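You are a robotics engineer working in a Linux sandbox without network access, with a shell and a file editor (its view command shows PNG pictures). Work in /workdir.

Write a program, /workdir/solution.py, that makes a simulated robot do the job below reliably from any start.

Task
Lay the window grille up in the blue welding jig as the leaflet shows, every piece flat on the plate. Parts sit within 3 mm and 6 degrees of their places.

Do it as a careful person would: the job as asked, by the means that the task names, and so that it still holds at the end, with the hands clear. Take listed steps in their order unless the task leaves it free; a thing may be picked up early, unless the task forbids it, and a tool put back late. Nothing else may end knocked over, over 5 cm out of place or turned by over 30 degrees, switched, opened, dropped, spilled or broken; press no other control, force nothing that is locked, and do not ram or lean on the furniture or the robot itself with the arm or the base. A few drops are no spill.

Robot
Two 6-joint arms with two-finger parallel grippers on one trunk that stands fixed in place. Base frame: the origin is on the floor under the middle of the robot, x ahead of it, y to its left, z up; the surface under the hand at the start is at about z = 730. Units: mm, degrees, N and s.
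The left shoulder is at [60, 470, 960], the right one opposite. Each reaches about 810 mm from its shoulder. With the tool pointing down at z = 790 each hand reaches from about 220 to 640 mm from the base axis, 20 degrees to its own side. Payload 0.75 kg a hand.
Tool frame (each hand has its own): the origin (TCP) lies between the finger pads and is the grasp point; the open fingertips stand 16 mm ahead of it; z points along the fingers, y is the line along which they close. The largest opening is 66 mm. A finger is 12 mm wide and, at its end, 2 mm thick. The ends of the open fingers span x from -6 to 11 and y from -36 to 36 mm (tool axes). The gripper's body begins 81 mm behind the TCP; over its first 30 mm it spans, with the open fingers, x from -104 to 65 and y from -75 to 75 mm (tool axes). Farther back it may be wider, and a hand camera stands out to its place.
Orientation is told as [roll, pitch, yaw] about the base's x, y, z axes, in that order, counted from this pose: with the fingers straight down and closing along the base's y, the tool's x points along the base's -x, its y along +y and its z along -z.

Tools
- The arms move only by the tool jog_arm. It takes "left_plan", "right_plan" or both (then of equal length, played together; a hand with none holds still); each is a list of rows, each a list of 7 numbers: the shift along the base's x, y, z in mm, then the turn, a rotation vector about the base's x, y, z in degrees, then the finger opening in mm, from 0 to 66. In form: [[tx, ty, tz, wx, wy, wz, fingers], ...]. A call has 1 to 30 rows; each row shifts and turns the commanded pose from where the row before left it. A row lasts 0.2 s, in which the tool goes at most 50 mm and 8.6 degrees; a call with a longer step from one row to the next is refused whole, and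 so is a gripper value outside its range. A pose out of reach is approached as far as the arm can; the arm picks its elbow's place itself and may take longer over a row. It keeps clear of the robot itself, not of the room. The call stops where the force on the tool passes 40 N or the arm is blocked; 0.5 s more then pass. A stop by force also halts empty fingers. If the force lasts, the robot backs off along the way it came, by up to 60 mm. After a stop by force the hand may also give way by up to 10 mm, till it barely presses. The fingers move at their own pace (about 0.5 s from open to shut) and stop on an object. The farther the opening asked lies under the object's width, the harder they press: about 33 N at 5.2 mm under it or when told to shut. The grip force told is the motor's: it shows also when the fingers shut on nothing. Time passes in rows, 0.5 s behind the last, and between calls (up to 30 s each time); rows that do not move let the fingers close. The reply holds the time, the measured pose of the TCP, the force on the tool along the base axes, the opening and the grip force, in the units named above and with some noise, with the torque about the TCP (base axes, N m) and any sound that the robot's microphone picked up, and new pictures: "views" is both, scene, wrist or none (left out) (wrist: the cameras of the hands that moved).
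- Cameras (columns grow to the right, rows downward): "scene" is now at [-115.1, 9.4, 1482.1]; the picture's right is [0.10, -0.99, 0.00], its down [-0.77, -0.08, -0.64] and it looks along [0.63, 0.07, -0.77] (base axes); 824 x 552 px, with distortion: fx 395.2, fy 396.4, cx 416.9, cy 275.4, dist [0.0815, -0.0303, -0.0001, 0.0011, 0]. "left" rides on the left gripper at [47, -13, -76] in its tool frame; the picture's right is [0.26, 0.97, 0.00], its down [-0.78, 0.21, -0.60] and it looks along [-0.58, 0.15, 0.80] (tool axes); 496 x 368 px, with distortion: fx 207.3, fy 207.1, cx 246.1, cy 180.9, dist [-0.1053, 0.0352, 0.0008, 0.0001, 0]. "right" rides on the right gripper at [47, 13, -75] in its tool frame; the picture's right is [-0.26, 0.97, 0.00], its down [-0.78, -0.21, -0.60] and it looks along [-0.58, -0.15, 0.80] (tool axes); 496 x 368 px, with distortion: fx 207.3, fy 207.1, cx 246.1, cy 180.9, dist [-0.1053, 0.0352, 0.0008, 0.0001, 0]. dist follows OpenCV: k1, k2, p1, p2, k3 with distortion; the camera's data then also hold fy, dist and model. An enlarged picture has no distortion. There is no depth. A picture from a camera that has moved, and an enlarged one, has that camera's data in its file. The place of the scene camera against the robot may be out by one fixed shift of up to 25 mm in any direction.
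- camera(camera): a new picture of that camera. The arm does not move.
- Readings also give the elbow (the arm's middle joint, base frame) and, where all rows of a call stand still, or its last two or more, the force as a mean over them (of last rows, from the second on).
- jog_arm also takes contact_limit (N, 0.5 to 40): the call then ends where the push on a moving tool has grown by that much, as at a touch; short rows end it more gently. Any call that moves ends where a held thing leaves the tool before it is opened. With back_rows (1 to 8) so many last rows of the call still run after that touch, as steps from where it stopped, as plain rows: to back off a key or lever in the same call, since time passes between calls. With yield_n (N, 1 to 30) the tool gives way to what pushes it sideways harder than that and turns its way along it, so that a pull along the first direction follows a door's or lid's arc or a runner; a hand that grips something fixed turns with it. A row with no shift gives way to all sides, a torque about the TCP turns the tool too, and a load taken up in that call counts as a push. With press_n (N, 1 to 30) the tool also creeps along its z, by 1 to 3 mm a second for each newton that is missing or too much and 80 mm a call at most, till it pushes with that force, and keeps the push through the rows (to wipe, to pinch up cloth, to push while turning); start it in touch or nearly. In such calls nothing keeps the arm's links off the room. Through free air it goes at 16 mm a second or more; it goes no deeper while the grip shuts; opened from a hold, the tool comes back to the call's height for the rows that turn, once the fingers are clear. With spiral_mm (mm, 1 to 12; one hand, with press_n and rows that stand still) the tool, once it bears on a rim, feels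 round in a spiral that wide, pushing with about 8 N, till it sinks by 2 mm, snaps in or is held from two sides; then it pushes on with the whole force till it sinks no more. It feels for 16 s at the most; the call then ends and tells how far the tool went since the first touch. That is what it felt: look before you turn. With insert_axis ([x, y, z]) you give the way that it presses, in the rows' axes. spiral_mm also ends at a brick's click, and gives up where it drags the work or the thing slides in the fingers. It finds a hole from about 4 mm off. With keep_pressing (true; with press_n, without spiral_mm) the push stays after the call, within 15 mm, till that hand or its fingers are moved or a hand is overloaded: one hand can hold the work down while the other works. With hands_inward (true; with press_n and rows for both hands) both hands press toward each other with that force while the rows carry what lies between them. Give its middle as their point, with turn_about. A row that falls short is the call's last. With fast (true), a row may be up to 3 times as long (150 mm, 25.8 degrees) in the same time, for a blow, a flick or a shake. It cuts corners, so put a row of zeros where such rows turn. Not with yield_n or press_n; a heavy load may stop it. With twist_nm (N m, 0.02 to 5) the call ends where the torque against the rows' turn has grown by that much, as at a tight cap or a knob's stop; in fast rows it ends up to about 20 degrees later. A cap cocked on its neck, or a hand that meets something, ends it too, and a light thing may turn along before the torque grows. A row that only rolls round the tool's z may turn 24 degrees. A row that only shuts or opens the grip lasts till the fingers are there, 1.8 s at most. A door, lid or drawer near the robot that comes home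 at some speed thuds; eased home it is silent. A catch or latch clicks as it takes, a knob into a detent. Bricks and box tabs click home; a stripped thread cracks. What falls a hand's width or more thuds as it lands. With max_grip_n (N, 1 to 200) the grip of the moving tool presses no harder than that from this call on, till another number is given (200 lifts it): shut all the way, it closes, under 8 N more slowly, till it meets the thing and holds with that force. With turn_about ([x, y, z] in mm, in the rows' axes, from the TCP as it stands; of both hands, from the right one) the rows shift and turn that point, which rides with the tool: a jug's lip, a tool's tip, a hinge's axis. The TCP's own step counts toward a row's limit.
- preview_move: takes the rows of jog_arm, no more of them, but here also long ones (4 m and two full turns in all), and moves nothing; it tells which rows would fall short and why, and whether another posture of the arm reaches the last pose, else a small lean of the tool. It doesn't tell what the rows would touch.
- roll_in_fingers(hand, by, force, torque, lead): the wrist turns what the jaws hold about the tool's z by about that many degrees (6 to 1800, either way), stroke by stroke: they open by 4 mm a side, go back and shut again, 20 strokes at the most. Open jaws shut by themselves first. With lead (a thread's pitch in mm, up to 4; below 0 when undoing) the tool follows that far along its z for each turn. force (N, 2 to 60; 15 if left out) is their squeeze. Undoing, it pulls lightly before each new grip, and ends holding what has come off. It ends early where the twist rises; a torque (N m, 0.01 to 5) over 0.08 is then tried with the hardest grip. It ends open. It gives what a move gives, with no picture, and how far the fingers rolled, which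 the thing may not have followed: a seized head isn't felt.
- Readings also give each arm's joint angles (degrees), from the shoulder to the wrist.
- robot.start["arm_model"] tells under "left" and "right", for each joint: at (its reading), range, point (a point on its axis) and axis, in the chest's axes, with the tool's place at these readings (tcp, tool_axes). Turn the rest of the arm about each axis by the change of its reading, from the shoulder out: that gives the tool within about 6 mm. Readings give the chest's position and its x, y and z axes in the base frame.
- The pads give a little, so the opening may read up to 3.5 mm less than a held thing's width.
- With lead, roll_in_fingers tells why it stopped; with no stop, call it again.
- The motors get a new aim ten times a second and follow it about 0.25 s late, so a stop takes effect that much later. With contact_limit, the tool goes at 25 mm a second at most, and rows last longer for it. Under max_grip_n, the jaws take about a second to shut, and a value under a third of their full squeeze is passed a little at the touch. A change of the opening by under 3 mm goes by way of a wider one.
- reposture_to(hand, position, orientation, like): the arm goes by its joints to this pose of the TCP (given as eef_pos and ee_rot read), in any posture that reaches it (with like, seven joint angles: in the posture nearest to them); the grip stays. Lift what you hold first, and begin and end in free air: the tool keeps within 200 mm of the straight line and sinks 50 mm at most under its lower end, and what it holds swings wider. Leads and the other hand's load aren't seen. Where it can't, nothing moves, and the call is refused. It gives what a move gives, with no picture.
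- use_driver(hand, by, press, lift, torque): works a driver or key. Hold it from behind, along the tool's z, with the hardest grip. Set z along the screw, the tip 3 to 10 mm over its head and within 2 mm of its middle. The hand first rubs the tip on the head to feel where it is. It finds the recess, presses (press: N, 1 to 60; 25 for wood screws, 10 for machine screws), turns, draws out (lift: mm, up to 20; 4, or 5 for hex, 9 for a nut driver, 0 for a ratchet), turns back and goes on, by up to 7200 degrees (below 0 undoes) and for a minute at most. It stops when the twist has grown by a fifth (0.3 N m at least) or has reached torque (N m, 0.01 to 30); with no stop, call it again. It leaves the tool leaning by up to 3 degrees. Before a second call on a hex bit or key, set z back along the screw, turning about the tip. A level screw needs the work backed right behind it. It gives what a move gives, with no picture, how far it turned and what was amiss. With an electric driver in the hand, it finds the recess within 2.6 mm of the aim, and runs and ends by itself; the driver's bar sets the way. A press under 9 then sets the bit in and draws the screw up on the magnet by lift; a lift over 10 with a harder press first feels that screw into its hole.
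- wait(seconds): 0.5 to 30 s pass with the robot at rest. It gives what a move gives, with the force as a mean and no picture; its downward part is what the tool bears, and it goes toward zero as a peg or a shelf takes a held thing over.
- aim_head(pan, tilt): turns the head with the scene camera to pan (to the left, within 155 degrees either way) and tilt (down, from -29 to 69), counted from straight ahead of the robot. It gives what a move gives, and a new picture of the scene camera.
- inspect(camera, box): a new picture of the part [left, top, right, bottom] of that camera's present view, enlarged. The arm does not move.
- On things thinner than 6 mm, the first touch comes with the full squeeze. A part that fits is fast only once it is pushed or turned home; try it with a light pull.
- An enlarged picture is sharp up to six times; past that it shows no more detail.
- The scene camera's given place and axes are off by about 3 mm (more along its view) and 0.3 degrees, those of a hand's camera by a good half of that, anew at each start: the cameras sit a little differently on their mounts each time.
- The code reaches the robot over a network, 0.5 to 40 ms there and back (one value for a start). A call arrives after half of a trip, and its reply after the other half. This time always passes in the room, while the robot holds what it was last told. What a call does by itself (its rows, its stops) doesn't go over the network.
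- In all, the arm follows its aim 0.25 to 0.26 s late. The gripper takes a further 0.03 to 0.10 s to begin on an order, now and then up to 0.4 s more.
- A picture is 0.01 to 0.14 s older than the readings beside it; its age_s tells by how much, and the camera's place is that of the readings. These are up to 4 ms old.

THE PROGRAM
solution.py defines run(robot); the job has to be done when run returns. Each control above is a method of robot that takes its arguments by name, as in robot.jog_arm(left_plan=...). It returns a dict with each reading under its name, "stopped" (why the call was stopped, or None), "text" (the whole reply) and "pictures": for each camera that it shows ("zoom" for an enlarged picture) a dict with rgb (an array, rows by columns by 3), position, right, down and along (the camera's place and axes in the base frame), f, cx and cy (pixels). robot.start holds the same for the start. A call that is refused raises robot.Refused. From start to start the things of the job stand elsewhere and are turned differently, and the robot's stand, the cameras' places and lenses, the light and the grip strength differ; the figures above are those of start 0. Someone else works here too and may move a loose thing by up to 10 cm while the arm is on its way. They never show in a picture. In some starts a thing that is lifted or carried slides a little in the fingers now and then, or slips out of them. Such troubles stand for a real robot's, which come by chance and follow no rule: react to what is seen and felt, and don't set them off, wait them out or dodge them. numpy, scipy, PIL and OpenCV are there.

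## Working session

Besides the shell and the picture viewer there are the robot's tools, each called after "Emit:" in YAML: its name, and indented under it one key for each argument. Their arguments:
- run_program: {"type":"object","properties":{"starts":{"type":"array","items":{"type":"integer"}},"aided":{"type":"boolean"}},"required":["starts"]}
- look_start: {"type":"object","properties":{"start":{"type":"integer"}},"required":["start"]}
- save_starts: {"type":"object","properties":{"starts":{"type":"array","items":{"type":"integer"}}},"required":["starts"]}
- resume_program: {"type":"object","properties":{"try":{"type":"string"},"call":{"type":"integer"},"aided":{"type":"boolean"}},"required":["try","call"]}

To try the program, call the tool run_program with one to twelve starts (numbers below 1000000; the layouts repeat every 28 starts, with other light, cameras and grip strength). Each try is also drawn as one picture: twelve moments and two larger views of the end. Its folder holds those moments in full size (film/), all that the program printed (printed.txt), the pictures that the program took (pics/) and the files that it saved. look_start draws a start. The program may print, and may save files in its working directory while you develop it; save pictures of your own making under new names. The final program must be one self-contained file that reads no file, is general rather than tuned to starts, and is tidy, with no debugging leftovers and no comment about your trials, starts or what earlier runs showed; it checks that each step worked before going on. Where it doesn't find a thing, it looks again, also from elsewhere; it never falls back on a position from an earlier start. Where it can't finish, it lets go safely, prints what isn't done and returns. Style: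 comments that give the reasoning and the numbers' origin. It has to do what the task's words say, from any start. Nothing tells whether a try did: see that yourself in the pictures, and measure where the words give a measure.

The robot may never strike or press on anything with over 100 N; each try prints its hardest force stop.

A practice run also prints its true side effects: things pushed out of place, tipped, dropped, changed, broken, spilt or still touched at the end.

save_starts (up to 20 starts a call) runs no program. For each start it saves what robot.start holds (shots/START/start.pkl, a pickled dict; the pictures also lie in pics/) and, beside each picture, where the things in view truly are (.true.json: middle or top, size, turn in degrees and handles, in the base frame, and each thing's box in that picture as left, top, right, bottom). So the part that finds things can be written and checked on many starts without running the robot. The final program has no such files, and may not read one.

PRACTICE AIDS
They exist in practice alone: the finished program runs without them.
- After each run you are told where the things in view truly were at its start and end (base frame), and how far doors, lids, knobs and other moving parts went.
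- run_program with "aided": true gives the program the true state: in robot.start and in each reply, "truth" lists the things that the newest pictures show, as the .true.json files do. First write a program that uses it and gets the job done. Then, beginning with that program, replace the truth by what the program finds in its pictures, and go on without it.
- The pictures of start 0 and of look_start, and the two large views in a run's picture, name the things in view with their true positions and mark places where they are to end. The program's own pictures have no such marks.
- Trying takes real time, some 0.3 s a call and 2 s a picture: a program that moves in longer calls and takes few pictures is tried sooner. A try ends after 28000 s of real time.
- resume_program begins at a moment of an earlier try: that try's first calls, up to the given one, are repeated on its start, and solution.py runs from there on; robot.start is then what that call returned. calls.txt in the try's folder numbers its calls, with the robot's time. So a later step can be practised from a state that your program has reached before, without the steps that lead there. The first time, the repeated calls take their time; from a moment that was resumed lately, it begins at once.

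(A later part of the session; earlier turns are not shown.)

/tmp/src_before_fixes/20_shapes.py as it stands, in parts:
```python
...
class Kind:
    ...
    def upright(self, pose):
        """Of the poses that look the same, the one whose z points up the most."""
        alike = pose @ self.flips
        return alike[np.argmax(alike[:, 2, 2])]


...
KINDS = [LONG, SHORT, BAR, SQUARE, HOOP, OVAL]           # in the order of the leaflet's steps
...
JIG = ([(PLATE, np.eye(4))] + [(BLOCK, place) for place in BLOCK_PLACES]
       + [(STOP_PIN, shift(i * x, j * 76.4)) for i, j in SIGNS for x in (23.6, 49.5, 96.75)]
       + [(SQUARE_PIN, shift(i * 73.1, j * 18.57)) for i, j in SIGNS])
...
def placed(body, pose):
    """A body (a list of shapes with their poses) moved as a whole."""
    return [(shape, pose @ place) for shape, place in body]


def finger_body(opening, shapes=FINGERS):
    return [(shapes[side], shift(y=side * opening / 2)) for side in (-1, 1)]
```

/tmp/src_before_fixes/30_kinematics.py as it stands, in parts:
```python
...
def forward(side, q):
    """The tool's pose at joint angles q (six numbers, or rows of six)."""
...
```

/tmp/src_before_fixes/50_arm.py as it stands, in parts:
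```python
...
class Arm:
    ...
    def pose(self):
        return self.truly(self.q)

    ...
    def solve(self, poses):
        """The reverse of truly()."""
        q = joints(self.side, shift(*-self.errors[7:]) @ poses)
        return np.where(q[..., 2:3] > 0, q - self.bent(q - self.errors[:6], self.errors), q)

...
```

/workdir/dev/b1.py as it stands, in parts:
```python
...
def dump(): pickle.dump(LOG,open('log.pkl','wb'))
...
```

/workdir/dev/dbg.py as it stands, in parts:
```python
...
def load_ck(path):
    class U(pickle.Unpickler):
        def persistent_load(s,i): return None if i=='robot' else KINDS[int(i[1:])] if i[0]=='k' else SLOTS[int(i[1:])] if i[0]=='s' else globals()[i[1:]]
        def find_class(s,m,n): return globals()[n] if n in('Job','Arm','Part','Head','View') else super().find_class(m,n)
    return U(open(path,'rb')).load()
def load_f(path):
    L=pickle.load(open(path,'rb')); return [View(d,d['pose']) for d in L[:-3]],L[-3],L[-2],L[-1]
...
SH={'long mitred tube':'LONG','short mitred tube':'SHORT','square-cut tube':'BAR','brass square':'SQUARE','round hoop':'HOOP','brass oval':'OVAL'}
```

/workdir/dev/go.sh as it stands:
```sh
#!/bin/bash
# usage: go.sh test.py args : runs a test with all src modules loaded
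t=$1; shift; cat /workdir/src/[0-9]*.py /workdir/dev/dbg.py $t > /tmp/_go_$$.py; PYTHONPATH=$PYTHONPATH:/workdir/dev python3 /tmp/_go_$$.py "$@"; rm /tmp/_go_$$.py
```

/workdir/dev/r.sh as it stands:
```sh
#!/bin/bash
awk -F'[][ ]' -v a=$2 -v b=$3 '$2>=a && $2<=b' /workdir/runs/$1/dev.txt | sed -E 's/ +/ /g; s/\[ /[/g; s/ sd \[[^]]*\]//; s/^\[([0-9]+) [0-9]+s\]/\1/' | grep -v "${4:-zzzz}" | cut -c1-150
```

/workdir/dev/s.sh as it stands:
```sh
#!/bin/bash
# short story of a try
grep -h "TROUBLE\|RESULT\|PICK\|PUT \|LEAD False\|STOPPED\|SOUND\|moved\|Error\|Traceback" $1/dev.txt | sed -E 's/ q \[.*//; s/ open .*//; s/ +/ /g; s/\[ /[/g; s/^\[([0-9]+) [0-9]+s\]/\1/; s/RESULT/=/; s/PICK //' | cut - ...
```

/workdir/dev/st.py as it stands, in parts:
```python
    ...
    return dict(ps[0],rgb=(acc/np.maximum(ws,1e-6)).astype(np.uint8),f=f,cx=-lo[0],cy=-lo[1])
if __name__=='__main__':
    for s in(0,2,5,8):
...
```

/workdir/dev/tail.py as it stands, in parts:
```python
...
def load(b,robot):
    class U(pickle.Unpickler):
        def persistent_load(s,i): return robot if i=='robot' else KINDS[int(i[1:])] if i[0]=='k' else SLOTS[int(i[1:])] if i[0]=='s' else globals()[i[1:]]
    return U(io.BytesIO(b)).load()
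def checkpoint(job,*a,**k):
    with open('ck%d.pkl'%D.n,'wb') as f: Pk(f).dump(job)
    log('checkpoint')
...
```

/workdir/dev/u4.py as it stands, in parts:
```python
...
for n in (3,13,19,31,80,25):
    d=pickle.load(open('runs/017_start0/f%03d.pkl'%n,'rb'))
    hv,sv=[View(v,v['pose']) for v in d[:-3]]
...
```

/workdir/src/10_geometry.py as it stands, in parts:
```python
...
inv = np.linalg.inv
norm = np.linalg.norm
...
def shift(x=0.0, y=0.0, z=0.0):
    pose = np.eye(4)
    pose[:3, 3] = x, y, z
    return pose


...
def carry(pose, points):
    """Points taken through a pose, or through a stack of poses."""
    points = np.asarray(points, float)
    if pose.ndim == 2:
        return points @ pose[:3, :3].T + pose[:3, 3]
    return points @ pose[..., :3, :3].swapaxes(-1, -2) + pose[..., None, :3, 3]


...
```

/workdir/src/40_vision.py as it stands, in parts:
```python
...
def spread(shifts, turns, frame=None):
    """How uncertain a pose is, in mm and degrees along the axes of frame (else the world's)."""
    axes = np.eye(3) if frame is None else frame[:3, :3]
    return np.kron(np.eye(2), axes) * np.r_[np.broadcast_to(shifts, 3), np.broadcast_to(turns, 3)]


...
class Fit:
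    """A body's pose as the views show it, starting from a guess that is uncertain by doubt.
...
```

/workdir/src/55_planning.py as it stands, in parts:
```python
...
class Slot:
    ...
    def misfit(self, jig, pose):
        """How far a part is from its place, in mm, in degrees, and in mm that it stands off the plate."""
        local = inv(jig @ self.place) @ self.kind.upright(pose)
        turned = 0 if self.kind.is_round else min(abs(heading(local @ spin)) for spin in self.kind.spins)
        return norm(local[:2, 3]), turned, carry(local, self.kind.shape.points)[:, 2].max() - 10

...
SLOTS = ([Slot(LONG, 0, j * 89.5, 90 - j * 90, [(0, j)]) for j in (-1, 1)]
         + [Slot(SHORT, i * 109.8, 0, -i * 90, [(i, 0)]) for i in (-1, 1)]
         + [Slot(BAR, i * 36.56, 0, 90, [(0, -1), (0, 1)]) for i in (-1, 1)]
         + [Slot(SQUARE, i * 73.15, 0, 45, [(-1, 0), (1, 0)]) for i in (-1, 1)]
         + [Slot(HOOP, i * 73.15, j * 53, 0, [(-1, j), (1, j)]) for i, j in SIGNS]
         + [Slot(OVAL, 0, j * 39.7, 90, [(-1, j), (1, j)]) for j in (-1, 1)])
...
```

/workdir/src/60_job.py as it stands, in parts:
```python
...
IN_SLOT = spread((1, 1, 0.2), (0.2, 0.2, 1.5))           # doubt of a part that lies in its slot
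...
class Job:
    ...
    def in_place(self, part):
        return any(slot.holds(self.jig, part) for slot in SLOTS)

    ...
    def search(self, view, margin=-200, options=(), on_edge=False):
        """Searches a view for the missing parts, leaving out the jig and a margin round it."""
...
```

```bash
cd /workdir; python3 -c "
from PIL import Image
a=Image.open('runs/028_start98/f015.jpg');b=Image.open('runs/028_start98/f016.jpg')
W=Image.new('RGB',(1600,1100))
W.paste(a.crop((989,0,2094,736)).resize((800,533)),(0,0));W.paste(b.crop((989,0,2094,736)).resize((800,533)),(800,0))
W.paste(a.crop((1230,480,1500,700)).resize((690,562),Image.BICUBIC),(0,535));W.paste(b.crop((1230,480,1500,700)).resize((690,562),Image.BICUBIC),(800,535));W.save('/tmp/a.png')"
```

```text
(no output)
```

View /tmp/a.png

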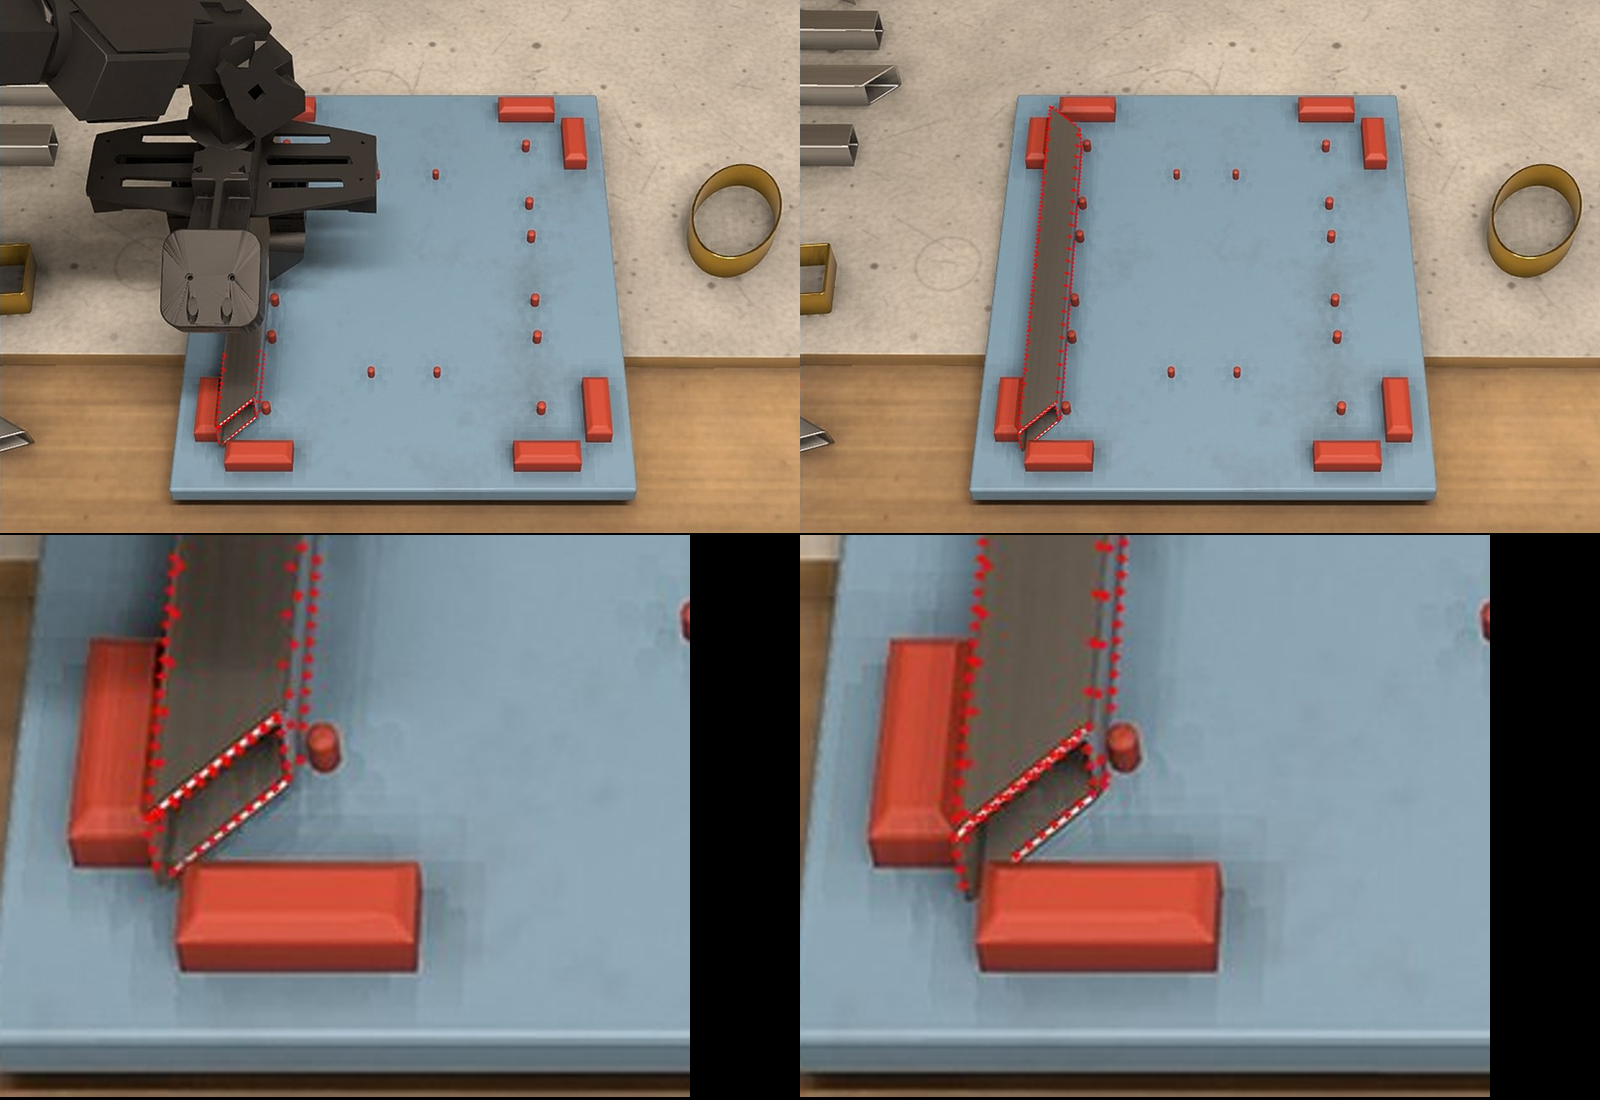

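```bash
cd /workdir; nproc; cat > dev/t10.py <<'EOF'
import re
from multiprocessing import Pool
KN={v:[k for k in KINDS if k.name==n][0] for n,v in SH.items()}
def cases(run):
    ck=None; out=[]; first=True
    for l in open(run+'/dev.txt'):
        n=int(l[1:l.index(' ')])
        if 'checkpoint' in l: ck=n
        m=re.search(r'LAY (\w+) (\w+) \[\s*(\S+)\s+(\S+)\]',l)
        if m: side,kind,xy=m[1],m[2],(float(m[3]),float(m[4]))
        m=re.search(r'fingers \S+ -> (\S+)',l)
        if m: w=float(m[1])
        m=re.search(r'fit laid.*#(\d+)',l)
        if m:
            if first: out.append((run,ck,side,kind,xy,w,int(m[1])))
            first=not first
    return out
def setup(c,low):
    run,ck,side,kind,xy,w,n=c
    j=load_ck(run+'/ck%d.pkl'%ck); arm=[a for a in j.arms if a.side==side][0]
    slot=min((s for s in SLOTS if s.kind is KN[kind]),key=lambda s:norm(s.place[:2,3]-xy))
    views,guess,_,_=load_f(run+'/f%03d.pkl'%n)
    jig=guess@inv(slot.place)
    body=placed(JIG,shift(z=-low))+[(p.kind.shape,inv(j.jig)@p.pose) for p in j.parts if j.in_place(p)]
    tool=views[0].pose@inv(arm.mount); arm.width=w; arm.reading=forward(side,arm.solve(tool))
    views[0].cover=placed(finger_body(w),tool)+placed(body,jig)
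    views[1].cover=placed(body,jig)+([] if slot.kind.is_tube else arm.body())
    return j,slot,jig,views
def one(c):
    res=[]
    for low in (0,1):
        j,slot,jig,views=setup(c,low); k=slot.kind; place=jig@slot.place
        fits=[Fit(k.body,place,IN_SLOT,views),Fit(k.body,shift(z=5)@place,spread((3,3,5),3 if k.is_tube else 6),views)]
        for f in fits:
            P=k.upright(f.pose); z=carry(inv(jig)@P,k.shape.points)[:,2]
            res+= [f.support,*slot.misfit(jig,P),z.min(),*(inv(jig)@P)[:2,3]-slot.place[:2,3]]
    return c,res
if __name__=='__main__':
    cs=[c for r in sorted(glob.glob('runs/02[5-8]_start*')) for c in cases(r)]
    print(len(cs))
    R=Pool(4).map(one,cs); pickle.dump(R,open('/tmp/t10.pkl','wb'))
EOF
OMP_NUM_THREADS=1 timeout 560 dev/go.sh dev/t10.py
```

```text
2
296
```

```bash
cd /workdir; cat > /tmp/an.py <<'EOF'
import pickle,numpy as np
R=pickle.load(open('/tmp/t10.pkl','rb'))
A=np.array([r for c,r in R]).reshape(len(R),2,2,7); kinds=np.array([c[3] for c,r in R])
np.set_printoptions(suppress=True,precision=2,linewidth=200)
for low in (0,1):
    print('low',low)
    for k in ('LONG','SHORT','BAR','SQUARE','HOOP','OVAL'):
        a=A[kinds==k,low]; gain=a[:,1,0]-a[:,0,0]
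        free=gain>0.06
        print(k,len(a),'flat sup pct',np.percentile(a[:,0,0],[0,10,50]),'gain',np.percentile(gain,[50,90,100]),'free taken',free.sum(),'proud>1.8',(free&(a[:,1,3]>1.8)).sum(),'>3',(free&(a[:,1,3]>3)).sum(),'free proud pct',np.percentile(a[:,1,3],[0,50,95,100]))
print('flat off diff between variants',np.percentile(np.linalg.norm(A[:,0,0,5:]-A[:,1,0,5:],axis=1),[50,90,99,100]))
for (c,r),a in zip(R,A):
    if any(a[l,1,0]-a[l,0,0]>0.06 and a[l,1,3]>1.8 for l in (0,1)) or a[:,0,0].min()<0.55: print(c[0][5:],c[3],c[6],a[0,0,:2],a[0,1,[0,3,4]],'|',a[1,0,:2],a[1,1,[0,3,4]])
EOF
python3 /tmp/an.py
```

```text
low 0
LONG 45 flat sup pct [0.62 0.7  0.78] gain [0.01 0.04 0.06] free taken 0 proud>1.8 0 >3 0 free proud pct [-2.24 -0.27  0.35  1.08]
SHORT 41 flat sup pct [0.49 0.57 0.65] gain [0.02 0.06 0.08] free taken 5 proud>1.8 0 >3 0 free proud pct [-0.96  0.35  1.06  1.61]
BAR 41 flat sup pct [0.55 0.6  0.69] gain [0.02 0.07 0.1 ] free taken 6 proud>1.8 1 >3 0 free proud pct [-1.3   0.88  2.23  3.98]
SQUARE 46 flat sup pct [0.5  0.56 0.66] gain [0.04 0.07 0.14] free taken 10 proud>1.8 0 >3 0 free proud pct [-1.73  0.86  1.49  1.81]
HOOP 84 flat sup pct [0.52 0.57 0.69] gain [0.03 0.07 0.1 ] free taken 15 proud>1.8 1 >3 0 free proud pct [-0.67  1.04  2.31  2.89]
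OVAL 39 flat sup pct [0.57 0.65 0.87] gain [0.01 0.07 0.11] free taken 6 proud>1.8 1 >3 0 free proud pct [0.45 1.65 3.33 4.55]
low 1
LONG 45 flat sup pct [0.6  0.7  0.79] gain [0.01 0.03 0.07] free taken 1 proud>1.8 0 >3 0 free proud pct [-2.58 -0.24  0.29  1.06]
SHORT 41 flat sup pct [0.5  0.57 0.67] gain [0.02 0.06 0.15] free taken 4 proud>1.8 0 >3 0 free proud pct [-4.25  0.22  1.18  1.78]
BAR 41 flat sup pct [0.55 0.61 0.7 ] gain [0.03 0.06 0.11] free taken 6 proud>1.8 2 >3 1 free proud pct [-1.58  0.88  3.67  6.27]
SQUARE 46 flat sup pct [0.53 0.56 0.61] gain [0.08 0.12 0.15] free taken 32 proud>1.8 0 >3 0 free proud pct [-1.63  0.85  1.51  1.74]
HOOP 84 flat sup pct [0.54 0.61 0.67] gain [0.03 0.08 0.12] free taken 16 proud>1.8 6 >3 0 free proud pct [-0.5   0.91  2.12  2.89]
OVAL 39 flat sup pct [0.61 0.65 0.8 ] gain [0.04 0.08 0.13] free taken 7 proud>1.8 3 >3 0 free proud pct [0.75 1.59 2.3  4.13]
flat off diff between variants [0.08 0.4  1.42 1.96]
025_start60 SQUARE 91 [0.54 0.95] [ 0.62 -1.35 -3.23] | [0.57 0.92] [ 0.66  1.46 -1.74]
025_start60 HOOP 137 [0.77 0.6 ] [0.77 2.03 0.66] | [0.69 0.49] [0.77 2.01 0.64]
025_start71 SQUARE 62 [0.63 1.65] [ 0.66  0.74 -1.57] | [0.53 1.04] [ 0.68  0.63 -1.91]
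025_start77 BAR 63 [0.55 1.29] [ 0.59  3.98 -0.01] | [0.55 1.29] [ 0.66  4.85 -1.62]
025_start77 HOOP 141 [0.61 2.53] [0.67 2.32 1.55] | [0.6  2.56] [0.68 2.14 1.79]
026_start58 OVAL 106 [0.83 0.22] [0.87 2.01 0.59] | [0.75 0.26] [0.82 2.01 0.68]
026_start72 HOOP 82 [0.88 0.2 ] [0.87 1.88 1.03] | [0.79 0.25] [0.87 1.86 1.02]
026_start73 OVAL 106 [0.76 0.43] [0.87 2.07 1.62] | [0.74 0.92] [0.86 2.07 1.53]
026_start76 SHORT 50 [0.55 0.41] [ 0.58 -0.23 -2.61] | [0.55 0.41] [ 0.57 -0.43 -2.41]
026_start78 OVAL 108 [0.85 0.44] [0.86 1.94 0.71] | [0.8  0.44] [0.86 1.94 0.72]
027_start84 SQUARE 74 [0.53 1.08] [ 0.56  1.18 -1.73] | [0.54 0.95] [ 0.63  0.53 -2.31]
027_start84 SQUARE 86 [0.55 2.43] [ 0.67 -0.52 -3.08] | [0.57 2.44] [ 0.69  1.03 -2.17]
027_start84 HOOP 98 [0.75 1.25] [0.81 2.26 0.35] | [0.69 1.33] [0.81 2.3  0.95]
027_start85 HOOP 85 [0.55 0.66] [ 0.57  0.96 -1.37] | [0.58 0.6 ] [ 0.66  0.92 -0.57]
027_start85 HOOP 107 [0.57 1.41] [ 0.64  2.44 -1.05] | [0.54 1.37] [ 0.6   2.31 -1.  ]
027_start87 SQUARE 75 [0.55 1.58] [ 0.61 -1.52 -3.51] | [0.54 1.41] [ 0.6  -1.63 -3.64]
027_start90 BAR 73 [0.58 0.52] [0.68 2.23 1.12] | [0.58 0.54] [0.64 1.99 1.25]
028_start102 SHORT 33 [0.49 0.51] [ 0.53  0.87 -8.04] | [0.5  0.08] [ 0.47 -4.25 -7.24]
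028_start102 SQUARE 61 [0.5  1.15] [ 0.63 -0.44 -3.45] | [0.58 1.42] [ 0.65 -0.27 -3.04]
028_start94 HOOP 122 [0.52 0.08] [ 0.56  0.92 -1.42] | [0.57 0.4 ] [ 0.59  0.5  -0.94]
028_start94 HOOP 128 [0.74 0.69] [0.78 2.09 0.63] | [0.69 0.65] [0.79 2.18 0.78]
028_start95 SHORT 50 [0.56 0.54] [ 0.61  0.64 -2.99] | [0.55 0.59] [ 0.62  0.53 -3.13]
028_start96 HOOP 102 [0.82 0.57] [0.77 2.03 0.77] | [0.72 0.63] [0.78 2.03 0.8 ]
```

```bash
cd /workdir; sed -n '/    def pick(self/,/    def put_down/p' src/60_job.py; sed -n 1,77p src/10_geometry.py
```

```text
    def pick(self, arm, part, number, tool):
        grasps, grasp = GRASPS[part.kind], inv(part.pose) @ tool
        tool = self.approach(arm, part, tool, grasps.openings[number])
        # A rolled hand is pressed on the floor, so that its lower finger stays down while it shuts.
        arm.sink(shift(z=-8 * grasps.rolled[number]) @ tool)
        if arm.miss(tool)[2] < -3:
            arm.slide(tool, pace=3)                                # far out, the shoulder often sticks
        miss = tool[:3, :3].T @ arm.miss(tool)[:3]
        if arm.miss(tool)[2] < -4:
            raise Trouble("the fingers do not get down beside the %s" % part.kind.name)
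        arm.fingers(0)
        if not -5 < arm.width - grasps.widths[number] < 9:
            raise Trouble("the fingers missed the %s" % part.kind.name)
        # Shutting centres the part between the fingers.
        arm.part, arm.grasp = part, grasp @ inv(grasps.poses[number]) @ grasps.shut[number] @ shift(-miss[0], 0, -miss[2])
        arm.rise(self.safe_z)
        self.measure_grasp(arm, [arm.look()], HELD if grasps.plain[number] else LOOSELY_HELD)

    def release(self, arm, room):
        """Opens the hand by so much more than the pads give."""
        arm.fingers(min(arm.width + 2 + room, OPEN))
        arm.part.pose = arm.pose @ inv(arm.grasp)
        arm.part = None

    def put_down(self, arm, slots, jig, keep_free):
import itertools
from functools import partial

import cv2
import numpy as np
from scipy import ndimage
from scipy.spatial import ConvexHull
from scipy.spatial.transform import Rotation

inv = np.linalg.inv
norm = np.linalg.norm


# ----------------------------------------------------------------------------------------------
# Poses: 4 x 4 matrices in mm; angles in degrees.
# ----------------------------------------------------------------------------------------------

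def shift(x=0.0, y=0.0, z=0.0):
    pose = np.eye(4)
    pose[:3, 3] = x, y, z
    return pose


def turn(x=0.0, y=0.0, z=0.0):
    """The pose that turns by this rotation vector."""
    pose = np.eye(4)
    pose[:3, :3] = cv2.Rodrigues(np.radians(np.array([x, y, z], float)))[0]
    return pose


def motion(v):
    """A shift and a rotation vector, six numbers, as a pose."""
    return shift(*v[:3]) @ turn(*v[3:])


def numbers(pose):
    """The reverse of motion()."""
    return np.r_[pose[:3, 3], Rotation.from_matrix(pose[:3, :3]).as_rotvec(degrees=True)]


def nudged(pose, v):
    """The pose shifted along, and turned in its place about, the outer frame's axes."""
    return shift(*(pose[:3, 3] + v[:3])) @ turn(*v[3:]) @ shift(*-pose[:3, 3]) @ pose


def gap(start, end):
    """The six numbers with which nudged() takes start to end."""
    return np.r_[end[:3, 3] - start[:3, 3], numbers(end @ inv(start))[3:]]


def carry(pose, points):
    """Points taken through a pose, or through a stack of poses."""
    points = np.asarray(points, float)
    if pose.ndim == 2:
        return points @ pose[:3, :3].T + pose[:3, 3]
    return points @ pose[..., :3, :3].swapaxes(-1, -2) + pose[..., None, :3, 3]


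def heading(pose):
    return np.degrees(np.arctan2(pose[1, 0], pose[0, 0]))


def swing(was, now):
    """The angle, seen from above, from one direction to another."""
    return np.angle(complex(*now[:2]) / complex(*was[:2]), deg=True)


def tilt(pose):
    return np.degrees(np.arccos(np.clip(abs(pose[2, 2]), 0, 1)))


def unit(v):
    return v / np.maximum(norm(v, axis=-1, keepdims=True), 1e-9)


def corners(x, y, z):
    return np.array(list(itertools.product(x, y, z)), float)
```

```bash
cd /workdir; dev/s.sh runs/028_start94 120 | sed -n '/SHORT/,/SQUARE/p' | tail -22 | head -20; dev/s.sh runs/028_start95 120 | grep -B3 -A2 "TROUBLE" | head -50
```

```text
239 left SHORT(404,260,771 y-90 t0) roll 0 lean 5 w20
277 LEAD False
301 LEAD False
325 LEAD False
325 TROUBLE the short mitred tube does not go into its place
332 PUT SHORT(432,188,770 y1 t0)
342 left SHORT(559,260,771 y-90 t0) roll 0 lean 5 w20
383 = SHORT ok [2.1 0.1 -0.2] [-0.2 2.0 -0.3]
383 left SHORT(427,187,770 y1 t0) roll 0 lean 10 w20
404 PUT SHORT(263,69,758 y91 t0)
420 = closer SHORT ok [0.6 0.1 0.2]
420 right SHORT(259,77,758 y91 t0) roll 0 lean -5 w20
450 = SHORT ok [0.1 0.1 0.1] [-0.0 0.1 -0.2]
450 left BAR(484,304,771 y60 t0) roll 0 lean -10 w20
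494 = BAR ok [0.5 0.2 0.1] [-0.0 0.5 -0.1]
494 left BAR(611,259,771 y-90 t0) roll 0 lean -35 w20
526 TROUBLE the square-cut tube does not show in the hand
533 PUT BAR(421,190,770 y1 t0)
543 left BAR(405,189,770 y-0 t1) roll 0 lean -35 w20
582 = BAR ok [0.8 0.2 1.6] [-0.3 0.8 0.8]
126 left LONG(469,311,763 y-90 t0) roll 0 lean 5 w20
158 = LONG ok [0.5 0.0 -0.5] [0.0 -0.5 -0.8]
158 left LONG(734,375,763 y-109 t2) roll 20 lean 10 w20
165 TROUBLE the arm was stopped: out of reach
176 left LONG(734,374,763 y-109 t2) roll 20 lean 5 w20
185 TROUBLE the arm was stopped: out of reach
196 RAKE left LONG(733,375,763 y-109 t2) slant 48 pull [-83.2 22.3] tip [-52.9 44.9 -2.3]
216 RAKE left LONG(684,385,763 y-84 t0) slant 24 pull [-28.6 0.0] tip [-86.8 29.8 -1.1]
--
306 = SHORT ok [1.0 0.0 0.0] [0.1 -1.0 -0.3]
306 left SHORT(354,264,760 y-51 t10) roll 0 lean 5 w20
317 STOPPED jog_arm stopped in row 11 (left hand): the held thing left the tool; the commanded pose is now the measured 
317 TROUBLE the arm was stopped: stopped in row 11 (left hand): the held thing left the tool; the commanded pose is now 
319 TROUBLE the short mitred tube does not show in the hand
327 left SHORT(350,212,765 y-45 t81) roll 0 lean 5 w20
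346 PUT SHORT(449,194,763 y-0 t0)
--
449 LEAD False
476 LEAD False
502 LEAD False
502 TROUBLE the square-cut tube does not go into its place
509 PUT BAR(438,233,763 y-15 t0)
518 left BAR(641,307,763 y-79 t0) roll 0 lean -15 w20
--
582 = BAR ok [1.2 0.1 0.5] [0.1 -1.2 0.1]
582 right SQUARE(508,-307,763 y45 t0) roll 0 lean 5 w38
590 STOPPED jog_arm stopped in row 7 (right hand): the held thing left the tool; the commanded pose is now the measured 
590 TROUBLE the arm was stopped: stopped in row 7 (right hand): the held thing left the tool; the commanded pose is now 
592 TROUBLE the brass square does not show in the hand
601 right SQUARE(333,-230,751 y130 t1) roll 0 lean 5 w38
627 = SQUARE ok [1.5 2.4 0.1] [0.1 1.5 -0.0]
```

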